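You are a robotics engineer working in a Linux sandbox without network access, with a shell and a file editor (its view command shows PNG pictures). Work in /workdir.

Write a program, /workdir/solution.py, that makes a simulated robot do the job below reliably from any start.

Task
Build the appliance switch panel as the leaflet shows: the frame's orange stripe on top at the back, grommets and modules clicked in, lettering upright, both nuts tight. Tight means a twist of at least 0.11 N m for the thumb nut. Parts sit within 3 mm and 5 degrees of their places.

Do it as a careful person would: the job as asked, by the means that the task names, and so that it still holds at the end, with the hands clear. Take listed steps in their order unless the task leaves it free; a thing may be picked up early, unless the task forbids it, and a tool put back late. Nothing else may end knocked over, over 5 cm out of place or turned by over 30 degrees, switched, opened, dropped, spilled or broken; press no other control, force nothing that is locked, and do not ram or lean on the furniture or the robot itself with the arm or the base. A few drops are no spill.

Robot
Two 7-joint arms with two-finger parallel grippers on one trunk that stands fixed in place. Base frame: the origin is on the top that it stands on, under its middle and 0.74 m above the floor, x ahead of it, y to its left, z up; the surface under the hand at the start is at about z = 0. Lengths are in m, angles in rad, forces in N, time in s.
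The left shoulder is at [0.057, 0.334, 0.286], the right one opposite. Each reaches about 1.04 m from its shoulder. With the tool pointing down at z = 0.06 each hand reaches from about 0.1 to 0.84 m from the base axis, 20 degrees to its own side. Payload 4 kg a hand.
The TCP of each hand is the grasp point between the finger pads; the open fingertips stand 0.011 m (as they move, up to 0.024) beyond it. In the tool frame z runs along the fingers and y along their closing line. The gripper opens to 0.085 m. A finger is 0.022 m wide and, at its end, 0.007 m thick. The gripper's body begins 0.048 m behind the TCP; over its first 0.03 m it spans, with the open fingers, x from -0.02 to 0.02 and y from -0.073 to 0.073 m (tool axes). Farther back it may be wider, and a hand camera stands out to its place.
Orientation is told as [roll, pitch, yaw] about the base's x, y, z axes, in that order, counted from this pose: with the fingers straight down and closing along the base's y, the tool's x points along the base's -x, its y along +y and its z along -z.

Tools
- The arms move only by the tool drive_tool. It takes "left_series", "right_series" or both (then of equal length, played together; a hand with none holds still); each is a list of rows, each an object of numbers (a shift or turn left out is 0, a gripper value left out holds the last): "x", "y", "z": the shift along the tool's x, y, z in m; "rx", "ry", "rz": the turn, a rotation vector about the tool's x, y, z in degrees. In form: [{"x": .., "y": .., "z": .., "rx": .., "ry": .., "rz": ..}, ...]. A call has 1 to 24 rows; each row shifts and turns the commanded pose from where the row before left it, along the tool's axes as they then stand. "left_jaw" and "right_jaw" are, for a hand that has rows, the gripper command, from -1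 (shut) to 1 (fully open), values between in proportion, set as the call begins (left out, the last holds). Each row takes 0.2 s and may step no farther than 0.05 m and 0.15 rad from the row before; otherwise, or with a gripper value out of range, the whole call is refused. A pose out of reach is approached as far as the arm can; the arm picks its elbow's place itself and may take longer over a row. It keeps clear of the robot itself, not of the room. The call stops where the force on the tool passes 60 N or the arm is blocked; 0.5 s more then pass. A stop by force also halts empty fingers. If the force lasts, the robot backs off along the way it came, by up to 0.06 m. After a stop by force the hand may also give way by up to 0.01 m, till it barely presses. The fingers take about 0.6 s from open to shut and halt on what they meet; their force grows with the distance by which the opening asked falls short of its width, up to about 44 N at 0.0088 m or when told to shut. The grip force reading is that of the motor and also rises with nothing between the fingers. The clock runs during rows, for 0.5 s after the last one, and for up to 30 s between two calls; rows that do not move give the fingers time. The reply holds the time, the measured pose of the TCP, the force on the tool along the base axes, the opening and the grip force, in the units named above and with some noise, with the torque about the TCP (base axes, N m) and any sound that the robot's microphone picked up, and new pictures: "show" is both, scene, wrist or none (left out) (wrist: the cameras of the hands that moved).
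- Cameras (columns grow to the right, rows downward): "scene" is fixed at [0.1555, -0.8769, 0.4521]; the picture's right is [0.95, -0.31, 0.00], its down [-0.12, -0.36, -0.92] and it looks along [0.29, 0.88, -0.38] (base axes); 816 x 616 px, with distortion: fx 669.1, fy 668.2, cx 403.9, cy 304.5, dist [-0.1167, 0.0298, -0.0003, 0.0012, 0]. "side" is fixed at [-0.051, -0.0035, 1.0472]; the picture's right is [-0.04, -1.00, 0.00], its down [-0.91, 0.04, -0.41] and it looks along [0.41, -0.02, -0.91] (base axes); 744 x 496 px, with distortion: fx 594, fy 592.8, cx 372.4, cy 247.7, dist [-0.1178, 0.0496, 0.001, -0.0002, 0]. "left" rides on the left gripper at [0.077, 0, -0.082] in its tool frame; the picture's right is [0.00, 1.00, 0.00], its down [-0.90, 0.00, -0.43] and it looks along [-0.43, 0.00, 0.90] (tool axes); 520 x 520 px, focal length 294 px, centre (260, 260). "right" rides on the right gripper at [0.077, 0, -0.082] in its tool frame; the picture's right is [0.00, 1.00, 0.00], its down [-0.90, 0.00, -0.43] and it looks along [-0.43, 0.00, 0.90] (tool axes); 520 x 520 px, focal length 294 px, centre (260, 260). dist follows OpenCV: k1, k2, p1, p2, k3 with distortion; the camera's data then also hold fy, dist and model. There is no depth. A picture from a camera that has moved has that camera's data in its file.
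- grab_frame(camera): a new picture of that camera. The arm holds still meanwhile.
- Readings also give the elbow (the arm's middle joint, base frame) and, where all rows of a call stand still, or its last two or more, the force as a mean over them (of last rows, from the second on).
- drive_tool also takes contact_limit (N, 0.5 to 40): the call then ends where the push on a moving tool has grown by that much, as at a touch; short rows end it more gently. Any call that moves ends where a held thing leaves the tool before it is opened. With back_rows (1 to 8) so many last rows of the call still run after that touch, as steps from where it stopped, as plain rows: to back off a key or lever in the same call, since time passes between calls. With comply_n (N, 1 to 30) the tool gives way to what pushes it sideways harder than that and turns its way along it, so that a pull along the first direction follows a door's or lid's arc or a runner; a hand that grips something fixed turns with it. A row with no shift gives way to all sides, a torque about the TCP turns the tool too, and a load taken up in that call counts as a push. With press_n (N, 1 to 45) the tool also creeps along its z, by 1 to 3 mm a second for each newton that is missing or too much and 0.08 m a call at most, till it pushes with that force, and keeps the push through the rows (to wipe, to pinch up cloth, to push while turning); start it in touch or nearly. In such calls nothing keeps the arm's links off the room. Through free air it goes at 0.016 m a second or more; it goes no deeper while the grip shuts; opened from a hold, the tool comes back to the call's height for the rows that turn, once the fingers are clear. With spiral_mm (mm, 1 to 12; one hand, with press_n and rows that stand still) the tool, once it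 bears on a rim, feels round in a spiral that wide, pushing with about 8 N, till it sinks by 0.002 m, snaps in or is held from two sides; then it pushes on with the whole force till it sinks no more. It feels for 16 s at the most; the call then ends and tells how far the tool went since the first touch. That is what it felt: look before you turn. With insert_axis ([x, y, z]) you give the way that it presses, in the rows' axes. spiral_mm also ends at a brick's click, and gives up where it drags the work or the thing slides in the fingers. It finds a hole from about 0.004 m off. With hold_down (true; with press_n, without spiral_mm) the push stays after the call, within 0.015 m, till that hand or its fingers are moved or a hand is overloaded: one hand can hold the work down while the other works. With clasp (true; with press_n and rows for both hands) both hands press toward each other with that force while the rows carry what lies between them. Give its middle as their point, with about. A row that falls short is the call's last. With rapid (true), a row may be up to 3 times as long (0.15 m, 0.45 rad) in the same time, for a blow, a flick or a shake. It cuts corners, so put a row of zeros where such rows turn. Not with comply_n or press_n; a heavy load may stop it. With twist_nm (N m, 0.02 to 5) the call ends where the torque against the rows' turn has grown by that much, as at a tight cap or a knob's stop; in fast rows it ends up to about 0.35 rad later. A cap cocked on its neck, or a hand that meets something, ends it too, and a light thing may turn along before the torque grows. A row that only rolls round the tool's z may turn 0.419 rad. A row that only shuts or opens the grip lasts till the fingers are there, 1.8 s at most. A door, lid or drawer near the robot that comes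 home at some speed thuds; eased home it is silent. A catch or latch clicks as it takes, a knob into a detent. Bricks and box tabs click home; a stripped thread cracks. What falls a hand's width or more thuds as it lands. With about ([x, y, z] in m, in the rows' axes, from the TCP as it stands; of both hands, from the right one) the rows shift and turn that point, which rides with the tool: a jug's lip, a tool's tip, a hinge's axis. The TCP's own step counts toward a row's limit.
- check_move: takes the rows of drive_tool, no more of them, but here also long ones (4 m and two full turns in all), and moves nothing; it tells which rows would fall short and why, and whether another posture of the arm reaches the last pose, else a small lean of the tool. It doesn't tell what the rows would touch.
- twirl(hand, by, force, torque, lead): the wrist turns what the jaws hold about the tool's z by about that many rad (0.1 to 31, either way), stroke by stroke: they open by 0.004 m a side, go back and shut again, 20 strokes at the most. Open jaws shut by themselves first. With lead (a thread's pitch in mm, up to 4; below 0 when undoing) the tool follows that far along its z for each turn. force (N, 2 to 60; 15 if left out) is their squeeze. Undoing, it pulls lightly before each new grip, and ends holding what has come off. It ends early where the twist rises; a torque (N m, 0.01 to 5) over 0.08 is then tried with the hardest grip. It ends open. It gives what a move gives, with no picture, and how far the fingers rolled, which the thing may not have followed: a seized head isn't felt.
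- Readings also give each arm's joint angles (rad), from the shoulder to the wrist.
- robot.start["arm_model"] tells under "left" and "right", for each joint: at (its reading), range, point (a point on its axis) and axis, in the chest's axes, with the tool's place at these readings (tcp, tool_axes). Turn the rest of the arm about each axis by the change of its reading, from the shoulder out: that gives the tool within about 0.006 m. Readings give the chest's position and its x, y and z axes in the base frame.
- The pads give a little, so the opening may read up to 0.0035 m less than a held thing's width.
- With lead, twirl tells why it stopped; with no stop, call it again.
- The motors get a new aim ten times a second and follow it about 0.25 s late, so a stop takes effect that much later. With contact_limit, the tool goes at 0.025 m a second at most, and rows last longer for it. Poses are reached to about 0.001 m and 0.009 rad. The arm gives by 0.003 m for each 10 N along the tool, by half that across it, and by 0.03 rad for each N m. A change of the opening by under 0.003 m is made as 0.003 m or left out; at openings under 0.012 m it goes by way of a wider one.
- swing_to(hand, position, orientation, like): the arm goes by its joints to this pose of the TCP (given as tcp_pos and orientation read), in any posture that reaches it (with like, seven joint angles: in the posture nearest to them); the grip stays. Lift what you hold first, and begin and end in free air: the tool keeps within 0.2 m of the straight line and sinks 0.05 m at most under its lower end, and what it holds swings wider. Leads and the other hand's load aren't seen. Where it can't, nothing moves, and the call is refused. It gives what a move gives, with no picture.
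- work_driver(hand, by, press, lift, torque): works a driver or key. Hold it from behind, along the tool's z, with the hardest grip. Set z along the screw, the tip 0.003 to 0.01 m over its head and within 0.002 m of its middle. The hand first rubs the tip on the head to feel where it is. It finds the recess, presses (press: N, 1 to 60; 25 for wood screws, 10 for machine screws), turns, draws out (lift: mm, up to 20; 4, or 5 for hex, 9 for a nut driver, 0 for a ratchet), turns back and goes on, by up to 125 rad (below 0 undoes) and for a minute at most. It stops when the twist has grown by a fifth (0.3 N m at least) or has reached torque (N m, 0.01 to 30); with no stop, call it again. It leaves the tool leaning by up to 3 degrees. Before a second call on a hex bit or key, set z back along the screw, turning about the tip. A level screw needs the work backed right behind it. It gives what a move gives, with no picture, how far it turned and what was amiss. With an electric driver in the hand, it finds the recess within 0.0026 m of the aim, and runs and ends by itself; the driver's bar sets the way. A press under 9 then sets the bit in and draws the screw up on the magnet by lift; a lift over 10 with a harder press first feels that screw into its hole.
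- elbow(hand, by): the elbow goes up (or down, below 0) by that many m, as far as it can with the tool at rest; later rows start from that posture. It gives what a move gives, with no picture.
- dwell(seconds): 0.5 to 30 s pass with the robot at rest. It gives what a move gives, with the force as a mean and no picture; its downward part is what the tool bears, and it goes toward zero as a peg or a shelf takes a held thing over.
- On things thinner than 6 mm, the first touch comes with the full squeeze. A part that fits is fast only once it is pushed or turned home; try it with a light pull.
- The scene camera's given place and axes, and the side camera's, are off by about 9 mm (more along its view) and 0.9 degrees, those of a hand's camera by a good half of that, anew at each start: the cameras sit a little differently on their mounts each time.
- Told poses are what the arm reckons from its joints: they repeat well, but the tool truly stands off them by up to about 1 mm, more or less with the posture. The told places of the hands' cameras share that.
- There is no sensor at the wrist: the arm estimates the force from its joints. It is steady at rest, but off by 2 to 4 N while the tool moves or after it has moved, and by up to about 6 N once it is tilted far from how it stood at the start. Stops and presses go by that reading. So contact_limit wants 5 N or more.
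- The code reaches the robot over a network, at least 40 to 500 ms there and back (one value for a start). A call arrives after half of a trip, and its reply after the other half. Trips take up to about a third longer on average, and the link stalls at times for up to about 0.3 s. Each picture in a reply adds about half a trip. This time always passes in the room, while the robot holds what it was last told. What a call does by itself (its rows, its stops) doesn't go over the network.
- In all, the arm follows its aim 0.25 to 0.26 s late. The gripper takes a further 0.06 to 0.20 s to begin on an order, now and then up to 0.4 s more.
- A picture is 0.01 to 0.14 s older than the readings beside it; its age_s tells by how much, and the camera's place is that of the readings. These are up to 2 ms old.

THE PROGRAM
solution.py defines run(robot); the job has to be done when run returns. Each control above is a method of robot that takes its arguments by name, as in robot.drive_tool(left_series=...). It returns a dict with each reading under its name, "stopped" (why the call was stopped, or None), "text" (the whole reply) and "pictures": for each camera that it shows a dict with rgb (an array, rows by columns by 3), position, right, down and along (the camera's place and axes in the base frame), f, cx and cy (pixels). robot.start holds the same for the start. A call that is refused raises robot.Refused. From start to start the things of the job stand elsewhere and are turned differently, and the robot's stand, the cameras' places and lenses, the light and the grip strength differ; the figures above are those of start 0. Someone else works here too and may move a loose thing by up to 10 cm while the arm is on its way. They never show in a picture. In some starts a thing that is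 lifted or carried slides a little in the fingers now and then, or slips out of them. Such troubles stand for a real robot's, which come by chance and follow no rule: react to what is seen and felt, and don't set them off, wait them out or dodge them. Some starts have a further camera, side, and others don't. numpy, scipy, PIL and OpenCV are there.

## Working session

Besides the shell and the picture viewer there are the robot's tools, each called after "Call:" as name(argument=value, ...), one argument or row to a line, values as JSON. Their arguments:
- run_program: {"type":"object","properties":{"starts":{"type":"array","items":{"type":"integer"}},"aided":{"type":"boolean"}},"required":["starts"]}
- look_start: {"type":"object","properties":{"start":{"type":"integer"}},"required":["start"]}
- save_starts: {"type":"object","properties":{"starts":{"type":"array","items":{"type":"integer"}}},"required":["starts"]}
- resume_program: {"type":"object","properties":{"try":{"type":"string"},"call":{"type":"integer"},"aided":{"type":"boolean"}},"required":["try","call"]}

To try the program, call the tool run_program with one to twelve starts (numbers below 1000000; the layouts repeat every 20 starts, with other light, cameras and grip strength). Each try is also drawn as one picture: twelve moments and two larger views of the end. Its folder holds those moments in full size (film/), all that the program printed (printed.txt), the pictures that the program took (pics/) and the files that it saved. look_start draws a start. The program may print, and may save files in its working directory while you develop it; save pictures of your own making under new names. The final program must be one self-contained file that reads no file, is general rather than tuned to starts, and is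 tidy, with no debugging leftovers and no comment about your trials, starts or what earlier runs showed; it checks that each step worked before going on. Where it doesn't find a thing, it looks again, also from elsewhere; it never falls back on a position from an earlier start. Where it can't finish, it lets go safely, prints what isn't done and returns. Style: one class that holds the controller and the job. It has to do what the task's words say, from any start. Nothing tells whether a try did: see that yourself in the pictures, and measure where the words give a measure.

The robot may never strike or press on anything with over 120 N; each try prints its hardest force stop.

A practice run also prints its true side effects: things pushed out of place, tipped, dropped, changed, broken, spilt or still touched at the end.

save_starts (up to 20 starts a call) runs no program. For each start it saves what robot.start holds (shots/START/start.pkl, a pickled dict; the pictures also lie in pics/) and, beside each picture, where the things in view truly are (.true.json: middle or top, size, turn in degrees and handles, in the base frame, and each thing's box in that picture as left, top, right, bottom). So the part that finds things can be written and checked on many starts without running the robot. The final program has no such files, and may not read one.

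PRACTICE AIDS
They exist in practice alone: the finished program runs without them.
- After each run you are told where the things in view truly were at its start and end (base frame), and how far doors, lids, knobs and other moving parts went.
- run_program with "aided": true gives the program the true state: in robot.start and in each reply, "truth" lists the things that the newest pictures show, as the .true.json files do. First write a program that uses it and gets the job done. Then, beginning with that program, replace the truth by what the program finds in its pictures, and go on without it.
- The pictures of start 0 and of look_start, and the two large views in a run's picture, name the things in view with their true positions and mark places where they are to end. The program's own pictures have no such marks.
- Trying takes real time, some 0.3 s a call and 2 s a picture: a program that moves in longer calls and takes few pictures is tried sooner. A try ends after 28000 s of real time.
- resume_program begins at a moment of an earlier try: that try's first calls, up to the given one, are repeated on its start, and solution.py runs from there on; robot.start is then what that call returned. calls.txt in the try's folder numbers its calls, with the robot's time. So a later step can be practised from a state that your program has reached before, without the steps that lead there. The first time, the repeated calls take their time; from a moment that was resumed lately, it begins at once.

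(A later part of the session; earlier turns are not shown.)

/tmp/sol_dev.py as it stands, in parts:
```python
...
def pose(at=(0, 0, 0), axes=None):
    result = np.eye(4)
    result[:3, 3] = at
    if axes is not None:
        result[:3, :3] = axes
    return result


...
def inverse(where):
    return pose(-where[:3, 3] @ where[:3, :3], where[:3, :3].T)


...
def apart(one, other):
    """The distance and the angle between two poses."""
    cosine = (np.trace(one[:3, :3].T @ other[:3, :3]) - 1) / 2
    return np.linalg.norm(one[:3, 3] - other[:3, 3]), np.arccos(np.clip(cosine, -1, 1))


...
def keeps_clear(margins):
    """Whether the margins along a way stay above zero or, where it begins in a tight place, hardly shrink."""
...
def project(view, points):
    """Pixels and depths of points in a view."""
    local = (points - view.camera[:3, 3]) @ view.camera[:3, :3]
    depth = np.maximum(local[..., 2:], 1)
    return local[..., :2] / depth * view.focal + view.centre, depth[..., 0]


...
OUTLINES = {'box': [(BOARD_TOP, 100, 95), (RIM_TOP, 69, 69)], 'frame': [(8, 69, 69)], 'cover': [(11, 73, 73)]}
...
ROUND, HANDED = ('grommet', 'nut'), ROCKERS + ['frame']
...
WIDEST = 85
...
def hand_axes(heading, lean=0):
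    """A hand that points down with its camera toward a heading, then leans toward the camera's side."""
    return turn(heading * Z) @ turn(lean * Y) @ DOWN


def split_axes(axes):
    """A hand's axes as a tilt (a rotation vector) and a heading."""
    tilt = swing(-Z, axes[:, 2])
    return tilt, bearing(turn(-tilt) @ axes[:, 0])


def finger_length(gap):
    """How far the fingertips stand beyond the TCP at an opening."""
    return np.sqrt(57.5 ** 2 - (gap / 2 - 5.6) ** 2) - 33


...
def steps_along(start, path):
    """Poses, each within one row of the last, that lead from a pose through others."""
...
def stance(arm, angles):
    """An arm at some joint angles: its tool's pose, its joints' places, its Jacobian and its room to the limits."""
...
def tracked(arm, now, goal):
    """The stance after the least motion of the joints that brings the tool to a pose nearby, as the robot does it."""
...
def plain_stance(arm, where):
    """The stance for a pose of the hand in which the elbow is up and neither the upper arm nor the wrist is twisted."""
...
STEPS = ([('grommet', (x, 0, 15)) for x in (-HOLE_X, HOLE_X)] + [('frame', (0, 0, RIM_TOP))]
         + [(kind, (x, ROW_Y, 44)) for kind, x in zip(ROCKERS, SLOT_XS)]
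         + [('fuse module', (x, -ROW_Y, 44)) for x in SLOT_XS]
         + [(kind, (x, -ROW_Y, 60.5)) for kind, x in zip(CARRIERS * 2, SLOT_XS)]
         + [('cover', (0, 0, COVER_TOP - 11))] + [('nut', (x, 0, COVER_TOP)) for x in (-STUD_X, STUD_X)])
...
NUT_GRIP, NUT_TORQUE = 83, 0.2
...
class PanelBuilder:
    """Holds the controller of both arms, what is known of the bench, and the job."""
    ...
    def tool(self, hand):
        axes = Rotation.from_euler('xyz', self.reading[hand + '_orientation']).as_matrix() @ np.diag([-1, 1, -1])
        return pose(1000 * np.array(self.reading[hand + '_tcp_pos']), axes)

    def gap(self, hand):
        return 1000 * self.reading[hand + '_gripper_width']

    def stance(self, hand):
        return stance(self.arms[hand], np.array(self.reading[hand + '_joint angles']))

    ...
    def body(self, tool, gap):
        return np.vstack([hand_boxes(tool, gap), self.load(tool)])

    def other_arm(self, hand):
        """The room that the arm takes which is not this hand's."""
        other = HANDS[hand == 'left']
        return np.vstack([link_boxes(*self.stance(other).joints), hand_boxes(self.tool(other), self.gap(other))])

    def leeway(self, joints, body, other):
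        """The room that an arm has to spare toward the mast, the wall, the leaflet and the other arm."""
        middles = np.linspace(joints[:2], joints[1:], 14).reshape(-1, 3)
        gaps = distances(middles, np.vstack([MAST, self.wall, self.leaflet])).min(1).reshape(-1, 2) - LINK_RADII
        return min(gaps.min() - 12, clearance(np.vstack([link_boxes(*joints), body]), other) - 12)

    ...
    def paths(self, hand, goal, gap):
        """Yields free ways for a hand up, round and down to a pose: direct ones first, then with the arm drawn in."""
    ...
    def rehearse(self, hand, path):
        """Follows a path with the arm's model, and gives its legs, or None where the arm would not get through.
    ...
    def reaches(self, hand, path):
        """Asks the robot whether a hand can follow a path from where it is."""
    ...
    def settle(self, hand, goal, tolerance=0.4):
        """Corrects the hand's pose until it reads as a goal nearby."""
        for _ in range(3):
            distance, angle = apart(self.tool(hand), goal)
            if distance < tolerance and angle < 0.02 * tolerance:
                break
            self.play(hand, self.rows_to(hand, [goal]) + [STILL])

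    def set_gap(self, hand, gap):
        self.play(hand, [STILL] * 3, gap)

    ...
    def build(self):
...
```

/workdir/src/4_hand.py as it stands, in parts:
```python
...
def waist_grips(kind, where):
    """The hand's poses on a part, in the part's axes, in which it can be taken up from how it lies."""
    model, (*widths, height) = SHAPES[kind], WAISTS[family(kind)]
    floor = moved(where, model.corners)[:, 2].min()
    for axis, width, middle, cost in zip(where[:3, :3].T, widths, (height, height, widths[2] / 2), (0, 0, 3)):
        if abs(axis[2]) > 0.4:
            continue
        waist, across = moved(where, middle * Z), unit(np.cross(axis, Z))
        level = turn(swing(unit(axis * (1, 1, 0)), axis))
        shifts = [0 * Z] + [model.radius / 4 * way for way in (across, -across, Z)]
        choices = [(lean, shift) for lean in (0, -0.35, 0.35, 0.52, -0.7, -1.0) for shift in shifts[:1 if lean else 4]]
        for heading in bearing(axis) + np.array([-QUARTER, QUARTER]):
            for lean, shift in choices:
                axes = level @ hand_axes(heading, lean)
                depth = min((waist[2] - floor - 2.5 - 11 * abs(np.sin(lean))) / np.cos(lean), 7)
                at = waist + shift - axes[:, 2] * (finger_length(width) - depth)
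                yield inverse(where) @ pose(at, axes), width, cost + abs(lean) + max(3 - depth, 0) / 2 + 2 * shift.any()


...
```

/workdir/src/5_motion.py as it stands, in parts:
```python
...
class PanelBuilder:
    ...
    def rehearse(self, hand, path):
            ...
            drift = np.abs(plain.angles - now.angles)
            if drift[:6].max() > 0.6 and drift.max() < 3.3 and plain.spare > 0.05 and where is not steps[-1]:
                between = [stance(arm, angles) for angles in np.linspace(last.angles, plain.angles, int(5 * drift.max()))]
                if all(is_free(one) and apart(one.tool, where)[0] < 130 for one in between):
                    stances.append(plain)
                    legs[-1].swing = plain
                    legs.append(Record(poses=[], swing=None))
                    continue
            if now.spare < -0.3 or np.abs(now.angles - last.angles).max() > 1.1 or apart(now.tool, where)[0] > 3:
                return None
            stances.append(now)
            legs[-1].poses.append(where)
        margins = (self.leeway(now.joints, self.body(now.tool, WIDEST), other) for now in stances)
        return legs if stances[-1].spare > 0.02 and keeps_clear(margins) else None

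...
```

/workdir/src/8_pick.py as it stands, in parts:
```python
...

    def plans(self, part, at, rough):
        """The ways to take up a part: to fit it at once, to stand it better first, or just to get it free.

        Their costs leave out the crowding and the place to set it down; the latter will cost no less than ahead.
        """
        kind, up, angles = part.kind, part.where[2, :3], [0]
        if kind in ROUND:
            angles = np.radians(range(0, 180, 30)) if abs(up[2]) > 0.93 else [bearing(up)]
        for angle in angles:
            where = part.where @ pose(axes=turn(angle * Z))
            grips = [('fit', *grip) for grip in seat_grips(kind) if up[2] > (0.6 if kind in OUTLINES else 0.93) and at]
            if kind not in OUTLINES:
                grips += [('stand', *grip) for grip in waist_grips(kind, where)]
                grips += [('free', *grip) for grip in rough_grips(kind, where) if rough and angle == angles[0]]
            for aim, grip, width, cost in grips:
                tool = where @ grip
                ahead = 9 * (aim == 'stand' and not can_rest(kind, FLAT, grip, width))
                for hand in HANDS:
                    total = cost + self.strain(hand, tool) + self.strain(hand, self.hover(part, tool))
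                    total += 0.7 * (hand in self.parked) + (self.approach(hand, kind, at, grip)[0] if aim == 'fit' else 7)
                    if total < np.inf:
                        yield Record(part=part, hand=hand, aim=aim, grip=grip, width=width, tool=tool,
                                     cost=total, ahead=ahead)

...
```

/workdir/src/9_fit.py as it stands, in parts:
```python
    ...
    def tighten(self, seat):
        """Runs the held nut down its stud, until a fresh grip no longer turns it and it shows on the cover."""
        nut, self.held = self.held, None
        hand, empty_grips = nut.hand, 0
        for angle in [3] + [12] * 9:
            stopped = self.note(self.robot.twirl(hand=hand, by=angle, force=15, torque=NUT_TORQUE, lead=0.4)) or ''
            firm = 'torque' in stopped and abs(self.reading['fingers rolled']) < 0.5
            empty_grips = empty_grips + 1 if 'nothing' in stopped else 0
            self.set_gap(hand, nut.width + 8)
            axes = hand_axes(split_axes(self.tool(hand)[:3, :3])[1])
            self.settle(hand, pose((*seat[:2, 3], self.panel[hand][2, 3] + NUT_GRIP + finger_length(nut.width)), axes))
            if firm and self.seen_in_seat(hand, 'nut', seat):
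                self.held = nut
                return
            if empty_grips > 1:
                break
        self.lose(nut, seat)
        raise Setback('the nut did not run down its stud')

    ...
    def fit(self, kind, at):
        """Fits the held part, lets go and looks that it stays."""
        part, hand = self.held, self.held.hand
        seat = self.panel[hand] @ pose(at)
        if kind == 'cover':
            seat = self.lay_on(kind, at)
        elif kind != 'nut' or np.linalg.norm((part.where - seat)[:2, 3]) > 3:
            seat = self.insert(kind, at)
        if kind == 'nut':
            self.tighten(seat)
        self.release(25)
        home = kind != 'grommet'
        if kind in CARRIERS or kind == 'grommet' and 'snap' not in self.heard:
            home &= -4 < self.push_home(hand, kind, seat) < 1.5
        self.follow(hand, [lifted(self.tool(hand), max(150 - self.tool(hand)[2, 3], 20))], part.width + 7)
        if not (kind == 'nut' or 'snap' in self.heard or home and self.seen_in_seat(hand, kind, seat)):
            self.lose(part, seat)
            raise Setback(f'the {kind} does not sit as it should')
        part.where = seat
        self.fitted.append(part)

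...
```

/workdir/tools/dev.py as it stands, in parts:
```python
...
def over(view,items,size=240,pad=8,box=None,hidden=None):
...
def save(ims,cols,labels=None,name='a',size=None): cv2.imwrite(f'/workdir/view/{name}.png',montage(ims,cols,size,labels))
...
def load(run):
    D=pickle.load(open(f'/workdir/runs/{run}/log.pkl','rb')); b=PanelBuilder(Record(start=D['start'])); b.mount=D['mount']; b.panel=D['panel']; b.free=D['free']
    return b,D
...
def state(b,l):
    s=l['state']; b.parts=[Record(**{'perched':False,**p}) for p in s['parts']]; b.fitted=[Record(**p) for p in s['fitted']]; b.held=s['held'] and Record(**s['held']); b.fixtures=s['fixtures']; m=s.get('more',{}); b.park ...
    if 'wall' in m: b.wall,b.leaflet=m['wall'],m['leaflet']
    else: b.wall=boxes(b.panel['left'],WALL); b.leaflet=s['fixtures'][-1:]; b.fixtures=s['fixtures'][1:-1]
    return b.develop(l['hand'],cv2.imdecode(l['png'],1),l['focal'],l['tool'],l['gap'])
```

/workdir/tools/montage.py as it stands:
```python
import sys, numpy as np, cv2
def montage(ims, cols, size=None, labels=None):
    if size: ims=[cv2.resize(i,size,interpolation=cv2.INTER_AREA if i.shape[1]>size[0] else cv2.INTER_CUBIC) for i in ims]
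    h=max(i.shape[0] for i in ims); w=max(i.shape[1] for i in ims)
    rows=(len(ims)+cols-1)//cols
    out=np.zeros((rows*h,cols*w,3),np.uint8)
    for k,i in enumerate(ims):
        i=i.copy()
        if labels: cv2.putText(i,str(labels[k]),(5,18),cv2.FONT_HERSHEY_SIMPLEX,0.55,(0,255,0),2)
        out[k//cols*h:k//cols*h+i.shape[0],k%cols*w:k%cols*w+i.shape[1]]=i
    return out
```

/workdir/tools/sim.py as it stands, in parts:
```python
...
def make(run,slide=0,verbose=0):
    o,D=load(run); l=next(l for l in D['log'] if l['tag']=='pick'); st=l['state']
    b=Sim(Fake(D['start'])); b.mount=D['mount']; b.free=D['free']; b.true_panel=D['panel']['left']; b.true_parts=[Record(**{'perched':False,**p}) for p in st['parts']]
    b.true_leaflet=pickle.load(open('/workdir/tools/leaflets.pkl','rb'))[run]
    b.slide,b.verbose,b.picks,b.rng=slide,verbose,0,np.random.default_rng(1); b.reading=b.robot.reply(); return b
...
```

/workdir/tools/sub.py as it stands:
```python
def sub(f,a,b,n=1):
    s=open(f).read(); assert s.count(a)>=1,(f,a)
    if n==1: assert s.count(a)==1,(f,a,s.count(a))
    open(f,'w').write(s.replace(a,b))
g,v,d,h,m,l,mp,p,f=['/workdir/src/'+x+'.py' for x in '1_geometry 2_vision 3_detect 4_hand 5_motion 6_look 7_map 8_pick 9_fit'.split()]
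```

```bash
cd /workdir; export OMP_NUM_THREADS=1; cat > /tmp/s1.py <<'E'
__name__='x'; exec(open('/workdir/tools/sim.py').read())
b=make('027_start44',0.3,1)
class Stop(Exception): pass
def cross(hand,goal,gap=None):
    r=PanelBuilder.cross(b,hand,goal,gap)
    if not r and b.robot.t>300:
        s=b; arm=s.arms[hand]; other=s.other_arm(hand)
        for path in s.paths(hand,goal,max(s.gap(hand),gap or 0)):
            now=s.stance(hand); print('start',now.angles,now.spare,s.leeway(now.joints,s.body(now.tool,WIDEST),other))
            legs=s.rehearse(hand,path); print(legs and [(len(l.poses),l.swing is not None) for l in legs], legs and s.reaches(hand,legs[0].poses))
            for W in steps_along(s.tool(hand),path)[:3]:
                pl=plain_stance(arm,W); last,now=now,tracked(arm,now,W)
                print(W[:3,3].round(),now.angles,apart(now.tool,W),np.abs(now.angles-last.angles).max())
            raise Stop
    return r
b.cross=cross
try: b.build()
except Stop: pass
E
python3 /tmp/s1.py | cut -c1-200 | tail -6
```

```text
  320 PLAN green rocker [519. 237.  11.] 0.1 left stand 10.7
start [ 1.16  0.94  0.97  2.29  1.08 -0.36  1.1 ] 0.24113805160593405 18
None None
[490. 226.  56.] [ 1.13  0.8   0.92  2.28  1.22 -0.23  1.03] (np.float64(0.03598066378682453), np.float64(0.00010879714040297953)) 0.13954043969394025
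[490. 226.  85.] [0.92 0.58 0.58 2.26 1.47 0.08 0.86] (np.float64(4.3681803114509), np.float64(0.01099293636781632)) 0.3424152320049909
[489. 240.  86.] [0.5  0.52 0.11 2.17 0.97 0.31 1.4 ] (np.float64(0.006033060487814908), np.float64(1.2615907764531398e-05)) 0.5377975491539337
```

```bash
cd /workdir; awk '$1>2400 || $1=="twirl" || $1=="Trying" || $1=="DROP"' runs/027_start37/dbg.txt | tail -n 110 | cut -c1-190; cat tools/drops.py
```

```text
Trying again, since the fingers did not close on the nut as they should.
Trying again, since the fingers did not close on the nut as they should.
Trying again, since the nut slipped out of the fingers.
Trying again, since the nut slipped out of the fingers.
     twirl 3.002 2 None z 108.5 None
     twirl 12.008 5 None z 106.2 None
     twirl 12.008 5 None z 106.1 None
     twirl 10.21 5 the twist at the wrist rose to the torque asked for z 107.7 None
     twirl 0.035 2 the twist at the wrist rose to the torque asked for z 106.7 None
2404   inhand [ 0.   4.3 -5.1] [0.5 0.  0. ] e0.81 #173
2411   set down nut@[535 -15]^1.0
2411 PLAN nut nut@[535 -15]^1.0 right direct cost 0.0 lean 0
Trying again, since the nut looked different from close by.
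2416 PLAN nut nut@[534 -28]^0.0 left STAGE cost 12.1 lean 30
2444   picked gap 14.4 stand moved 2.4 #175
2458   inhand [-0.3  0.1  2.2] [ 0.   2.5 -0. ] e0.97 #176
2468   inhand [ 0.1 -0.  -0. ] [-0.  -0.5  0. ] e0.81 #177
2475   set down nut@[463 204]^0.0
2475 PLAN nut nut@[463 204]^0.0 left STAGE cost 11.3 lean 30
2485   picked gap 14.4 stand moved 2.6 #178
2495   inhand [ 0.9 -0.   2. ] [ 0.3  1.9 -0.1] e0.93 #179
2501   inhand [0.1 0.  0. ] [ 0.1 -0.6 -0. ] e0.79 #180
2508   set down nut@[533  81]^0.0
2508 PLAN nut nut@[533  81]^0.0 left STAGE cost 11.1 lean 30
2517   picked gap 14.4 stand moved 1.8 #181
2522   inhand [-0. -0.  0.] [ 0.1  0.7 -0. ] e0.89 #182
2529   set down nut@[535 195]^1.0
2529 PLAN nut nut@[535 195]^1.0 left direct cost 0.0 lean 0
2546   picked gap 14.4 fit moved 0.5 #183
2549   stop in cross stopped in row 9 (left hand): the held thing left the tool; the commanded pose is now the measured one
Trying again, since the nut slipped out of the fingers.
2595   hunt nut [407.5 -13.7   0. ] True #184-188
2595   recovered nut [407.5 -13.7   0. ] 0 ['nut@[480  94]^0.1 z6']
2595 PLAN nut nut@[480  94]^0.1 left STAGE cost 12.6 lean 40
2625   picked gap 14.4 stand moved 1.2 #189
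2631   inhand [5.3 0.1 0.7] [-0.  -7.1  0. ] e0.67 #190
2639   set down nut@[395 195]^1.0
2639 PLAN nut nut@[395 195]^1.0 left direct cost 0.3 lean 0
2651   picked gap 15.3 fit moved 5.3 #191
2655   inhand [ 0.2 -0.   0.1] [-0.  -0.4  0. ] e0.83 #192
2655   seat [ 0.  -0.2  0. ] [0. 0. 0.]
2662   lower rise 7.2 [ 0.2 -0.9]  stopped in row 1 (left hand): 
2664   inhand [0.1 0.  0. ] [-0.  -0.4  0. ] e0.76 #193
2664   seat [ 0.2 -0.1  0. ] [ 0.  0. -0.]
2669   lower rise 6.2 [ 0.4 -0.2]  stopped in row 1 (left hand): 
     twirl 3.002 3 None z 112.6 None
     twirl 12.008 6 None z 105.6 None
     twirl 12.008 5 None z 105.1 None
     twirl 12.008 5 None z 106.1 None
     twirl 1.204 2 the grip shut on nothing z 113.2 None
2886   stop in  the grip shut on nothing
     twirl 0.0 0 the jaws are shut, and hold nothing z 113.3 None
2894   stop in  the jaws are shut, and hold nothing
Trying again, since the nut did not run down its stud.
2938   hunt nut [365.6 -49.7   0. ] True #194-198
2938   recovered nut [365.6 -49.7   0. ] 0 ['nut@[365 -51]^1.0 z71']
2938 PLAN nut nut@[365 -51]^1.0 left STAGE cost 12.6 lean 40
2967   picked gap 15.6 stand moved 0.4 #199
2971   stop in cross stopped in row 15 (left hand): the held thing left the tool; the commanded pose is now the measured one
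Trying again, since the nut slipped out of the fingers.
3013   hunt nut [410.  -67.8   0. ] True #200-204
3013   recovered nut [410.  -67.8   0. ] 0 ['nut@[365 -51]^1.0 z71']
3013 PLAN nut nut@[365 -51]^1.0 right STAGE cost 12.1 lean 40
3033   picked gap 15.6 stand moved 0.2 #205
3035   stop in cross stopped in row 6 (right hand): the held thing left the tool; the commanded pose is now the measured one
Trying again, since the nut slipped out of the fingers.
3062   hunt nut [503.4 -92.5   0. ] True #207-211
3062   recovered nut [503.4 -92.5   0. ] 0 ['nut@[365 -51]^1.0 z71']
3062 PLAN nut nut@[365 -51]^1.0 right STAGE cost 12.1 lean 40
3081   picked gap 14.7 stand moved 0.6 #212
3082   stop in cross stopped in row 3 (right hand): the held thing left the tool; the commanded pose is now the measured one
Trying again, since the nut slipped out of the fingers.
3105   hunt nut [362.9 -61.3   0. ] True #213-217
3105   recovered nut [362.9 -61.3   0. ] 0 ['nut@[365 -51]^1.0 z71']
3105 PLAN nut nut@[365 -51]^1.0 right STAGE cost 13.1 lean 40
3127   picked gap 14.7 stand moved 0.3 #218
3129   stop in cross stopped in row 4 (right hand): the force on the tool passed its limit at 65 N (the readings are from after the
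3129   no route right [535.  -99.7  88. ] [ 0.   0.7 -0.8] [-0.1  0.6 -0.4  2.2 -1.3  0.5  2.5]
3130   stop in cross stopped in row 3 (right hand): the held thing left the tool; the commanded pose is now the measured one
Trying again, since the nut slipped out of the fingers.
3154   hunt nut [367.2 -65.4   0. ] True #219-223
3154   recovered nut [367.2 -65.4   0. ] 0 ['nut@[365 -51]^1.0 z71']
3154 PLAN nut nut@[365 -51]^1.0 right STAGE cost 12.4 lean 40
3175   picked gap 14.7 stand moved 0.4 #224
3177   stop in cross stopped in row 4 (right hand): the force on the tool passed its limit at 62 N (the readings are from after the
3177   no route right [330.  216.3  88.2] [-0.2  0.6 -0.8] [ 0.1  0.6 -0.2  2.2 -1.3  0.6  2.6]
3178   stop in cross stopped in row 4 (right hand): the force on the tool passed its limit at 87 N (the readings are from after the
3178   no route right [295.  216.3  88.2] [-0.2  0.6 -0.8] [ 0.1  0.6 -0.2  2.2 -1.2  0.6  2.5]
3180   stop in cross stopped in row 3 (right hand): the held thing left the tool; the commanded pose is now the measured one
Trying again, since the nut slipped out of the fingers.
3202   hunt nut [372.2 -13.7   0. ] True #225-229
3202   recovered nut [372.2 -13.7   0. ] 0 ['nut@[365 -51]^1.0 z71']
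3202 PLAN nut nut@[365 -51]^1.0 right STAGE cost 11.6 lean 30
3218   picked gap 15.6 stand moved 0.4 #230
3221   stop in cross stopped in row 10 (right hand): the held thing left the tool; the commanded pose is now the measured one
Trying again, since the nut slipped out of the fingers.
3253   hunt nut [409.7 -76.3   0. ] True #231-235
3253   recovered nut [409.7 -76.3   0. ] 0 ['nut@[365 -51]^1.0 z72']
3253 PLAN nut nut@[365 -51]^1.0 right STAGE cost 12.4 lean 40
3274   picked gap 14.7 stand moved 0.3 #236
3280   stop in cross stopped in row 4 (right hand): the held thing left the tool; the commanded pose is now the measured one
Trying again, since the nut slipped out of the fingers.
3306   hunt nut [360.4 -43.1   0. ] True #237-241
3306   recovered nut [360.4 -43.1   0. ] 0 ['nut@[365 -51]^1.0 z71']
3306 PLAN nut nut@[365 -51]^1.0 left STAGE cost 12.6 lean 40
3332   picked gap 15.6 stand moved 0.4 #242
3336   stop in cross stopped in row 15 (left hand): the held thing left the tool; the commanded pose is now the measured one
Trying again, since the nut slipped out of the fingers.
3337 FAIL the nut could not be fitted
3353 END fitted 18 pics 243 real 5231 cpu 984

def EXPERIMENT(b, P):
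    rng = np.random.default_rng(int(1e4 * abs(b.reading['left_tcp_pos'][0]) + b.robot.start['pictures']['left']['rgb'].sum() % 1000))
    CH = globals().get('CHANCE') or {'grommet': 0.6, 'frame': 0.8, 'rocker': 0.25, 'module': 0.25, 'carrier': 0.4, 'cover': 0.8, 'nut': 0.6}
    mode = [None]; ta, pl = b.take_aim, b.play
    def drop(hand, rows, how):
        part = b.held; b.held = None; mode[0] = None
        pl(hand, rows, part.width + 8)
        P('DROP', how, part.kind, 'at', moved(inverse(b.panel[hand]), b.tool(hand)[:3, 3]).round())
        b.lose(part, b.tool(hand)); raise Setback('dropped')
    def take_aim(kind, at):
        if mode[0] == 'panel':
            part = b.held; hand = part.hand
            waiting = b.approach(hand, kind, at, part.grip)[2]
            off = rng.normal(0, 30 if kind not in OUTLINES else 20, 3) * (1, 1, 0) * (rng.random() > 0.25) + Z * rng.uniform(0, 15)
            if b.travel(hand, pose(off) @ waiting): drop(hand, [STILL] * 3, 'panel')
        return ta(kind, at)
    def play(hand, rows, gap=None, **o):
        if mode[0] == 'route' and b.held and b.held.hand == hand and not o and gap is None and len(rows) > 5 and b.tool(hand)[2, 3] < 90:
            k = rng.integers(1, len(rows) - 1); pl(hand, rows[:k]); drop(hand, rows[k:k + 2], 'route')
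        return pl(hand, rows, gap, **o)
    b.take_aim, b.play = take_aim, play
    b.survey()
    for kind, at in STEPS[len(b.fitted):]:
        mode[0] = rng.choice(['panel', 'route']) if rng.random() < CH[family(kind)] else None
        try: b.step(kind, at)
        except RuntimeError as e:
            P('FAIL', e)
            if kind in ('frame', 'fuse module', 'cover'): break
            if b.held: b.set_gap(b.held.hand, 60); b.held = None
            for q in b.parts:
                if q.kind == kind and q.perched: b.forget(q)
            b.lost = None; b.fitted.append(Record(kind=kind, where=pose((0, 0, -300)))); b.back_off()
    b.withdraw()
```

```bash
cd /workdir; export OMP_NUM_THREADS=1; cat > /tmp/c1.py <<'E'
exec(open('/workdir/tools/dev.py').read())
b,D=load('027_start37')
for name,tag,k,r in D['calls']:
    if 'time' in r and 2655<r['time']<2900:
        h=k.get('hand') or ('left' if 'left_series' in k else 'right')
        kk={a:(v if not a.endswith('series') else '%d rows dz %.1f'%(len(v),1000*sum(x.get('z',0) for x in v))) for a,v in k.items()}
        print('%.0f'%r['time'],name,kk,(1000*np.array(r[h+'_tcp_pos'])).round(1),'w%.1f'%(1000*r[h+'_gripper_width']),r[h+'_contact_force'],np.round(r[h+'_orientation'],2),str(r['stopped'])[:50],r.get('heard'))
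ims=[]
for i in (192,193,194,195,196,197,198,199):
    l=D['log'][i]; v=state(b,l); seat=b.panel['left']@pose(STEPS[-1][1]); c=project(v,seat[:3,3])[0]
    ims.append(over(v,[('nut',seat)],360,box=(c[0],c[1],160)))
save(ims,4)
print([ (t['name'],np.round(t['centre'],3),t.get('tilt')) for t in D['log'][198]['truth']])
E
python3 /tmp/c1.py | cut -c1-330
```

```text
2655 drive_tool {'show': 'wrist', 'left_series': '1 rows dz 0.0'} [365.1 -49.5 130.3] w15.3 [0.4, 0.7, -0.4] [0.   0.   1.58] None None
2656 drive_tool {'left_series': '1 rows dz -0.0'} [365.9 -49.3 129.8] w15.3 [-0.9, -0.2, -0.5] [0.01 0.01 1.58] None None
2657 drive_tool {'contact_limit': 10, 'left_series': '1 rows dz 12.5'} [365.6 -49.1 117.8] w15.3 [0.4, -0.8, 1.0] [0.   0.01 1.58] None None
2658 drive_tool {'left_series': '2 rows dz 0.5'} [365.5 -49.6 117.6] w15.3 [0.7, 0.7, 0.6] [-0.    0.    1.59] None None
2660 drive_tool {'left_series': '2 rows dz 0.3'} [365.4 -49.4 116.3] w14.7 [-0.5, 1.7, 0.4] [0.01 0.01 1.58] None None
2661 drive_tool {'left_series': '2 rows dz -1.0'} [365.2 -49.6 117.3] w14.7 [0.5, 1.3, -0.8] [-0.    0.    1.58] None None
2662 drive_tool {'contact_limit': 8, 'left_series': '1 rows dz 14.0'} [365.7 -50.3 112. ] w14.4 [-0.1, 0.3, 0.9] [-0.    0.01  1.58] stopped in row 1 (left hand): the force on the too None
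2663 drive_tool {'left_series': '1 rows dz -14.3'} [365.5 -49.7 125.3] w14.4 [0.1, 0.0, -1.9] [0.   0.01 1.58] None None
2664 drive_tool {'left_series': '1 rows dz -4.0'} [365.9 -49.4 129.5] w14.4 [0.3, 0.3, -1.4] [0.01 0.   1.57] None None
2664 drive_tool {'show': 'wrist', 'left_series': '1 rows dz 0.0'} [365.8 -49.5 129.4] w14.4 [0.3, 0.3, -1.4] [0.01 0.   1.57] None None
2666 drive_tool {'left_series': '1 rows dz 0.0'} [365.8 -49.3 129.4] w14.4 [0.7, 0.5, -2.2] [0.   0.02 1.58] None None
2667 drive_tool {'contact_limit': 10, 'left_series': '1 rows dz 12.1'} [365.  -49.1 117.1] w14.4 [-0.2, 1.8, 1.9] [0.   0.02 1.58] None None
2668 drive_tool {'left_series': '2 rows dz -0.2'} [365.8 -49.6 117.4] w14.4 [-0.1, 1.4, 1.5] [0.   0.02 1.57] None None
2669 drive_tool {'contact_limit': 8, 'left_series': '1 rows dz 14.1'} [366.1 -49.6 111. ] w14.4 [-0.6, 0.1, 0.4] [0.   0.02 1.57] stopped in row 1 (left hand): the force on the too None
2686 twirl {'hand': 'left', 'by': 3, 'force': 15, 'torque': 0.2, 'lead': 0.4} [365.8 -48.5 112.6] w22.8 [1.0, -0.7, -0.4] [-0.01  0.01  0.66] None None
2688 drive_tool {'left_jaw': -0.44705882352941173, 'left_series': '3 rows dz 0.0'} [365.8 -48.5 112.6] w22.8 [1.0, -0.6, -0.5] [-0.01  0.01  0.66] None None
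2689 drive_tool {'left_series': '2 rows dz 4.3'} [365.8 -49.8 108.2] w22.8 [-0.1, 0.0, 0.9] [-0.    0.    0.66] None None
2745 twirl {'hand': 'left', 'by': 12, 'force': 15, 'torque': 0.2, 'lead': 0.4} [365.5 -48.6 105.6] w23.7 [1.2, 1.5, 0.0] [-0.01  0.    1.23] None None
2746 drive_tool {'left_jaw': -0.44705882352941173, 'left_series': '3 rows dz 0.0'} [365.5 -48.6 105.5] w23.7 [1.2, 1.6, 0.2] [-0.01  0.    1.23] None None
2748 drive_tool {'left_series': '2 rows dz -2.8'} [365.9 -50.2 108.7] w23.7 [-0.4, 0.3, -0.4] [ 0.   -0.    1.23] None None
2749 drive_tool {'left_series': '2 rows dz 0.4'} [365.1 -49.9 108.9] w23.7 [-0.9, 0.6, 0.5] [0.   0.   1.23] None None
2750 drive_tool {'left_series': '2 rows dz 0.6'} [365.5 -49.1 107.3] w23.7 [-1.6, 0.5, 0.5] [ 0.   -0.    1.23] None None
2797 twirl {'hand': 'left', 'by': 12, 'force': 15, 'torque': 0.2, 'lead': 0.4} [365.9 -49.8 105.1] w22.5 [0.9, 1.4, -0.4] [-0.   -0.   -1.35] None None
2798 drive_tool {'left_jaw': -0.44705882352941173, 'left_series': '3 rows dz 0.0'} [366.  -49.8 105.2] w22.5 [0.9, 1.5, -0.3] [-0.   -0.   -1.35] None None
2800 drive_tool {'left_series': '2 rows dz -3.1'} [365.8 -49.8 108.4] w22.5 [1.2, 0.6, -1.7] [ 0.    0.   -1.35] None None
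2855 twirl {'hand': 'left', 'by': 12, 'force': 15, 'torque': 0.2, 'lead': 0.4} [365.8 -49.4 106.1] w22.5 [1.2, 0.5, 0.2] [-0.    0.   -0.79] None None
2857 drive_tool {'left_jaw': -0.44705882352941173, 'left_series': '3 rows dz 0.0'} [365.8 -49.4 106.1] w22.5 [1.3, 0.6, 0.2] [-0.    0.   -0.79] None None
2858 drive_tool {'left_series': '2 rows dz -2.2'} [365.6 -49.2 108.5] w22.5 [0.8, 1.5, -0.9] [-0.    0.   -0.79] None None
2859 drive_tool {'left_series': '2 rows dz 0.2'} [365.3 -50.1 108.4] w22.5 [0.9, 1.8, -1.3] [-0.    0.   -0.79] None None
2860 drive_tool {'left_series': '2 rows dz 0.1'} [365.4 -49.  108.2] w22.5 [0.4, 0.8, -0.3] [ 0.   -0.   -0.79] None None
2886 twirl {'hand': 'left', 'by': 12, 'force': 15, 'torque': 0.2, 'lead': 0.4} [365.1 -49.5 113.2] w0.0 [1.1, 0.0, -0.2] [-0.01  0.    1.79] the grip shut on nothing None
2888 drive_tool {'left_jaw': -0.44705882352941173, 'left_series': '3 rows dz 0.0'} [365.1 -49.5 113.1] w24.0 [1.3, -1.1, -1.4] [-0.01  0.    1.79] None None
2889 drive_tool {'left_series': '2 rows dz 4.8'} [365.7 -50.2 108. ] w24.0 [1.9, 0.7, 0.3] [ 0.   -0.    1.79] None None
2890 drive_tool {'left_series': '2 rows dz -0.3'} [366.3 -49.1 108.2] w24.0 [1.2, 0.1, 0.7] [0.   0.   1.79] None None
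2891 drive_tool {'left_series': '2 rows dz -0.1'} [365.8 -50.1 108.4] w24.0 [1.7, 0.3, -0.1] [-0.    0.01  1.79] None None
2894 twirl {'hand': 'left', 'by': 12, 'force': 15, 'torque': 0.2, 'lead': 0.4} [364.2 -50.3 113.3] w0.0 [0.3, -0.3, -0.1] [-0.    0.    1.79] the jaws are shut, and hold nothing None
2895 drive_tool {'left_jaw': -0.44705882352941173, 'left_series': '3 rows dz 0.0'} [364.2 -50.3 113.2] w24.0 [-0.1, 0.0, -0.4] [-0.    0.    1.79] None None
2896 drive_tool {'left_series': '2 rows dz 4.9'} [365.9 -49.6 108.5] w24.0 [1.1, 0.2, -0.2] [ 0.   -0.    1.79] None None
2897 drive_tool {'left_series': '1 rows dz -21.5'} [366.1 -50.1 129.9] w24.0 [0.9, 0.4, -0.7] [ 0.   -0.    1.79] None None
[('grid frame', array([0.36, 0.01, 0.06]), 0), ('brown fuse carrier', array([ 0.33, -0.  ,  0.08]), 0), ('red fuse carrier', array([ 0.33, -0.03,  0.08]), 0), ('brown fuse carrier', array([0.33, 0.05, 0.08]), 0), ('red fuse carrier', array([0.33, 0.02, 0.08]), 0), ('brass cover plate', array([0.37, 0.01, 0.07]), 0), ('cable grom
```

View /workdir/view/a.png

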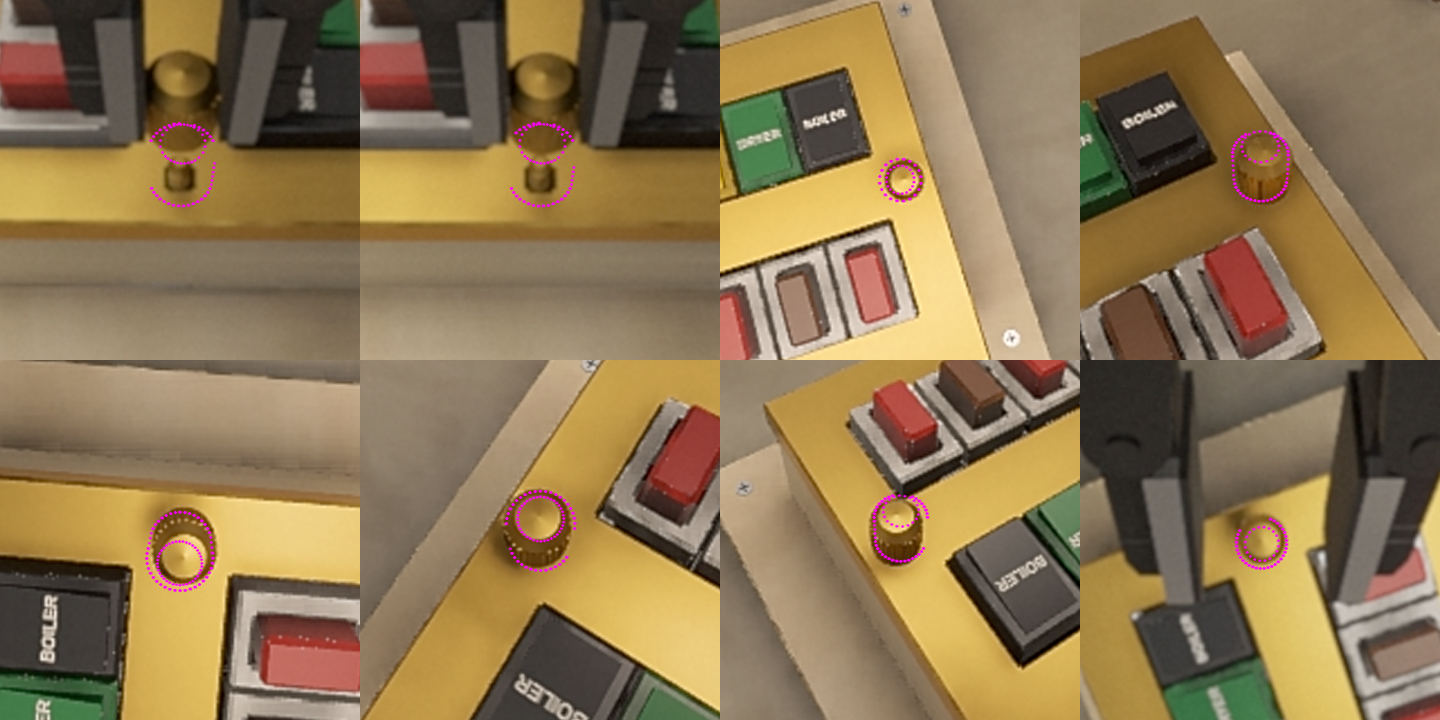

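```bash
cd /workdir; for r in runs/025_* runs/026_* runs/027_*; do echo -n "$(basename $r): "; grep twirl $r/dbg.txt | awk '{z=$(NF-1); s=($0~/torque/)?"T":($0~/nothing/)?"EMPTY":($4=="None")?"":"?"; printf "%.0f%s@%.0f ",$2,s,z}'; echo; done | cut -c1-220
```

```text
025_start13: 3@109 12@106 12@105 11T@107 0T@107 3@108 12@106 12@106 11T@107 0T@108 
025_start15: 3@108 12@106 12@105 11T@105 0T@108 3@108 12@107 12@108 6EMPTY@114 5T@108 0T@108 
025_start16: 3@108 12@108 12@105 11T@105 0T@107 3@109 12@105 12@106 11T@107 0T@106 
025_start17: 
025_start18: 3@109 12@107 12@105 10T@108 0T@106 3@107 12@105 12@107 11T@105 0T@107 
025_start19: 3@108 12@107 12@106 11T@107 0T@108 3@108 12@106 12@107 11T@107 0T@108 
025_start2: 3@111 12@106 12@106 12@107 1T@107 0T@107 3@107 12@105 12@106 10T@107 0T@107 
025_start20: 3@108 12@106 12@106 11T@107 0T@108 3@108 12@107 12@107 11T@107 0T@108 
025_start21: 3@109 12@106 12@106 11T@105 0T@107 3@109 12@108 12@108 10T@106 0T@108 
025_start23: 3@109 12@107 12@108 11T@106 0T@108 3@108 12@107 12@106 11T@107 0T@108 
025_start5: 3@109 12@106 12@106 11T@106 0T@107 3@108 12@105 12@106 11T@105 0T@107 
025_start9: 
026_start22: 3@108 12@107 12@105 11T@108 0T@107 3@111 12@106 12@105 10T@107 0T@107 
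026_start24: 
026_start26: 
026_start27: 
026_start28: 
026_start30: 
026_start31: 
026_start32: 
026_start34: 3@108 12@105 12@107 11T@108 0T@108 3@109 12@106 12@106 11T@106 0T@107 
026_start35: 
026_start36: 3@108 12@106 12@105 12T@105 0T@107 3@108 12@105 12@106 11T@105 0T@108 
026_start38: 
027_start27: 
027_start31: 3@108 12@108 9T@105 0T@107 
027_start32: 3@108 12@107 12@106 11T@108 0T@108 3@108 12@107 12@108 11T@105 0T@108 
027_start33: 3@107 12@105 12@106 11T@106 0T@108 3@109 12@105 12@106 11T@105 0T@108 
027_start35: 3@106 12@105 12@106 11T@105 0T@108 3@109 12@105 12@105 11T@105 0T@108 
027_start37: 3@108 12@106 12@106 10T@108 0T@107 3@113 12@106 12@105 12@106 1EMPTY@113 0EMPTY@113 
027_start38: 3@108 12@105 12@105 11T@107 0T@107 3@108 12@107 12@106 11T@108 0T@107 
027_start39: 
027_start40: 3@107 12@106 12@106 11T@107 0T@107 3@108 12@106 12@106 11T@107 0T@108 
027_start41: 3@108 12@106 12@106 10T@104 0T@108 3@108 12@106 12@106 11T@108 0T@107 
027_start44: 3@108 12@106 12@106 11T@108 0T@108 3@107 12@106 12@105 11T@105 0T@108 
027_start46: 3@108 12@105 12@104 11T@104 0T@107 3@108 12@103 12@105 11T@104 0T@106 
```

```bash
cd /workdir; head -n 75 runs/027_start31/dbg.txt | cut -c1-170
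```

```text
 177 SURVEY 17 pics, panel [315.1 109.5  -0.4] [315.  110.   -0.2] missing {} real 593
 177 PLAN grommet grommet@[452  90]^1.0 right direct cost 0.0 lean 0
 193   picked gap 25.6 fit moved 0.4 #17
 198   inhand [-0.1  0.  -0.1] [-0.1  0.6  0. ] e0.78 #18
 198   seat [-0.2  0.   0. ] [-0.  0. -0.]
 208   lower rise 1.7 [-0.2 -0. ]  stopped in row 1 (right hand):
 210   press {} rise -1.8 [-0.   0.8] snap None
 215 PLAN grommet grommet@[181 -21]^1.0 right direct cost 0.7 lean 0
 226   picked gap 25.6 fit moved 1.4 #19
 229 DROP route grommet at [ 60. -54. 115.]
Trying again, since dropped.
 267   hunt grommet [261.3  50.1   0. ] True #20-24
 267   recovered grommet [261.3  50.1   0. ] 0 ['grommet@[202 -52]^-1.0 z18']
 267 PLAN grommet grommet@[202 -52]^-1.0 right STAGE cost 31.8 lean 57
Trying again, since the fingers did not close on the grommet as they should.
 330   recovered grommet [182.8 -31.7   0. ] 0 ['grommet@[212 -61]^-1.0 z18']
 330 PLAN grommet grommet@[212 -61]^-1.0 left FREE cost 36.8 lean 0
Trying again, since the grommet was not where it had been seen.
 381   recovered grommet [212.1 -61.    0. ] 0 ['grommet@[212 -61]^-1.0 z18']
 381 PLAN grommet grommet@[212 -61]^-1.0 left FREE cost 37.7 lean 0
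 422   picked gap 26.0 free moved 1.4 #29
 433   let go
 440   recovered grommet [465. 125.   0.] 0 ['grommet@[466 126]^-1.0 z18']
 440 PLAN grommet grommet@[466 126]^-1.0 left STAGE cost 26.8 lean 40
 480   picked gap 25.2 stand moved 0.7 #31
 490   let go
 490   set down cover@[ 434 -145]^1.0
 494   recovered grommet [465. 125.   0.] 0 ['grommet@[467 131]^-1.0 z18']
 494 PLAN grommet grommet@[467 131]^-1.0 left STAGE cost 26.8 lean 40
 536   picked gap 25.6 stand moved 0.2 #33
 546   let go
 546   set down cover@[ 434 -145]^1.0
 550   recovered grommet [465. 125.   0.] 0 ['grommet@[468 129]^-1.0 z18']
 550 PLAN grommet grommet@[468 129]^-1.0 left STAGE cost 26.8 lean 40
 594   picked gap 25.2 stand moved 0.4 #35
 604   let go
 604   set down cover@[ 434 -145]^1.0
 608   recovered grommet [465. 125.   0.] 0 ['grommet@[467 131]^-1.0 z18']
 608 PLAN grommet grommet@[467 131]^-1.0 left STAGE cost 26.8 lean 40
 652   picked gap 25.2 stand moved 0.3 #37
 661   let go
 661   set down cover@[ 434 -145]^1.0
 665   recovered grommet [465. 125.   0.] 0 ['grommet@[469 129]^-1.0 z18']
 665 PLAN grommet grommet@[469 129]^-1.0 left STAGE cost 26.7 lean 57
Trying again, since the fingers did not close on the grommet as they should.
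 724   recovered grommet [468.4 100.9   0. ] 0 ['grommet@[469 134]^-1.0 z18']
 724 PLAN grommet grommet@[469 134]^-1.0 left STAGE cost 26.8 lean 40
 776   picked gap 25.6 stand moved 0.5 #41
 786   let go
 786   set down cover@[ 434 -145]^1.0
 790   recovered grommet [465. 125.   0.] 0 ['grommet@[468 130]^-1.0 z18']
 790 PLAN grommet grommet@[468 130]^-1.0 left STAGE cost 26.8 lean 40
 834   picked gap 25.6 stand moved 0.3 #43
 844   let go
 844   set down cover@[ 435 -145]^1.0
 847   recovered grommet [465. 125.   0.] 0 ['grommet@[467 131]^-1.0 z18']
 847 PLAN grommet grommet@[467 131]^-1.0 left STAGE cost 26.8 lean 40
 889   picked gap 25.6 stand moved 0.4 #45
 899   let go
 899   set down cover@[ 434 -145]^1.0
 903   recovered grommet [465. 125.   0.] 0 ['grommet@[467 131]^-1.0 z18']
 903 PLAN grommet grommet@[467 131]^-1.0 left STAGE cost 26.8 lean 40
 947   picked gap 25.2 stand moved 0.5 #47
 957   let go
 957   set down cover@[ 434 -145]^1.0
 960   recovered grommet [465. 125.   0.] 0 ['grommet@[467 131]^-1.0 z18']
 960 PLAN grommet grommet@[467 131]^-1.0 left STAGE cost 26.8 lean 40
1004   picked gap 25.6 stand moved 0.5 #49
1014   let go
1014   set down cover@[ 434 -145]^1.0
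1018   recovered grommet [465. 125.   0.] 0 ['grommet@[468 129]^-1.0 z18']
1018 PLAN grommet grommet@[468 129]^-1.0 left STAGE cost 26.8 lean 40
1060   picked gap 25.6 stand moved 0.3 #51
1070   let go
1070   set down cover@[ 434 -145]^1.0
```

```bash
cd /workdir; export OMP_NUM_THREADS=1; python3 - <<'E'
exec(open('/workdir/tools/sub.py').read())
sub(h,"""    for axis, width, middle, cost in zip(where[:3, :3].T, widths, (height, height, widths[2] / 2), (0, 0, 3)):
        if abs(axis[2]) > 0.4:
""","""    ways = list(zip(where[:3, :3].T, widths, (height, height, widths[2] / 2), (0, 0, 3)))
    for axis, width, middle, cost in ways[kind in ROUND:]:
        if abs(axis[2]) > 0.4:
""")
sub(h,"""                at = waist + shift - axes[:, 2] * (finger_length(width) - depth)
                yield inverse(where) @ pose(at, axes), width, cost + abs(lean) + max(3 - depth, 0) / 2 + 2 * shift.any()
""","""                tool = pose(waist + shift - axes[:, 2] * (finger_length(width) - depth), axes)
                # Pads that stop short of a round part's middle squeeze it out.
                if depth > -5 or kind not in ROUND:
                    yield inverse(where) @ tool, width, cost + abs(lean) + max(3 - depth, 0) / 2 + 2 * shift.any()
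""")
sub(m,"or apart(now.tool, where)[0] > 3:","or apart(now.tool, where)[0] > 9:")
sub(m,"return legs if stances[-1].spare > 0.02 and keeps_clear(margins) else None","""arrives = stances[-1].spare > 0.02 and apart(stances[-1].tool, path[-1])[0] < 3
        return legs if arrives and keeps_clear(margins) else None""")
sub(p,"""            if kind not in OUTLINES:
                grips += [('stand'""","""            if kind not in OUTLINES and not self.on_stud(part, at):
                grips += [('stand'""")
sub(p,"""    def plans(self, part, at, rough):""","""    def on_stud(self, part, at):
        \"\"\"Whether a part is a nut that already stands on the stud of a seat.\"\"\"
        return (part.kind == 'nut' and at and part.where[2, 2] > 0.93
                and np.hypot(*(part.where - self.panel['left'] @ pose(at))[:2, 3]) < 3)

    def plans(self, part, at, rough):""")
sub(f,"elif kind != 'nut' or np.linalg.norm((part.where - seat)[:2, 3]) > 3:","elif not started:")
sub(f,"""        seat = self.panel[hand] @ pose(at)
        if kind == 'cover':""","""        seat, started = self.panel[hand] @ pose(at), self.on_stud(part, at)
        if kind == 'cover':""")
sub(f,"elif not started:","elif not self.on_stud(part, at):")
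sub(f,"seat, started = self.panel[hand] @ pose(at), self.on_stud(part, at)","seat = self.panel[hand] @ pose(at)")
sub(f,"""        hand, empty_grips = nut.hand, 0
""","""        hand, empty_grips, tips = nut.hand, 0, NUT_GRIP
""")
sub(f,"""            self.set_gap(hand, nut.width + 8)
            axes = hand_axes(split_axes(self.tool(hand)[:3, :3])[1])
            self.settle(hand, pose((*seat[:2, 3], self.panel[hand][2, 3] + NUT_GRIP + finger_length(nut.width)), axes))
""","""            # Fingers that ride up over the nut's cap have to take it lower down.
            tips = min(tips, NUT_GRIP - 1.4 * empty_grips)
            self.set_gap(hand, nut.width + 8)
            axes = hand_axes(split_axes(self.tool(hand)[:3, :3])[1])
            self.settle(hand, pose((*seat[:2, 3], self.panel[hand][2, 3] + tips + finger_length(nut.width)), axes))
""")
sub(f,"if empty_grips > 1:","if empty_grips > 2:")
E
awk '$1>290 && $1<420 || $1=="Trying"' runs/027_start35/dbg.txt | head -20 | cut -c1-220; grep -n "passed its limit" runs/027_*/dbg.txt | cut -c1-160
```

```text
Trying again, since dropped.
Trying again, since dropped.
 304   hunt grommet [314.3  84.4   0. ] True #26-30
 304   recovered grommet [314.3  84.4   0. ] 0 ['grommet@[339 159]^-0.7 z38']
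 304 PLAN grommet grommet@[339 159]^-0.7 left FREE cost 37.6 lean 0
 326   picked gap 24.8 free moved 1.3 #31
 327   stop in cross stopped in row 3 (left hand): the force on the tool passed its limit at 87 N (the readings are from after the 
 327   no route left [290.  -50.   96.2] [ 0.  0. -1.] [ 0.6  0.5  0.1  2.2 -0.1  0.4 -0.4]
 339   let go
 391   hunt grommet [290. -50.   0.] False #33-37
Trying again, since dropped.
Trying again, since the fuse module slipped out of the fingers.
Trying again, since dropped.
Trying again, since dropped.
Trying again, since dropped.
runs/027_start27/dbg.txt:12: 316   stop in cross stopped in row 2 (right hand): the force on the tool passed its limit at 68 N (the readings are from after the
runs/027_start27/dbg.txt:19: 386   stop in cross stopped in row 3 (right hand): the force on the tool passed its limit at 79 N (the readings are from after the
runs/027_start27/dbg.txt:27: 565   stop in cross stopped in row 2 (right hand): the force on the tool passed its limit at 79 N (the readings are from after the
runs/027_start35/dbg.txt:23: 327   stop in cross stopped in row 3 (left hand): the force on the tool passed its limit at 87 N (the readings are from after the 
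runs/027_start37/dbg.txt:290:3129   stop in cross stopped in row 4 (right hand): the force on the tool passed its limit at 65 N (the readings are from after the
runs/027_start37/dbg.txt:298:3177   stop in cross stopped in row 4 (right hand): the force on the tool passed its limit at 62 N (the readings are from after the
runs/027_start37/dbg.txt:300:3178   stop in cross stopped in row 4 (right hand): the force on the tool passed its limit at 87 N (the readings are from after the
runs/027_start39/dbg.txt:90: 891   stop in cross stopped in row 22 (right hand): the force on the tool passed its limit at 93 N (the readings are from after th
```

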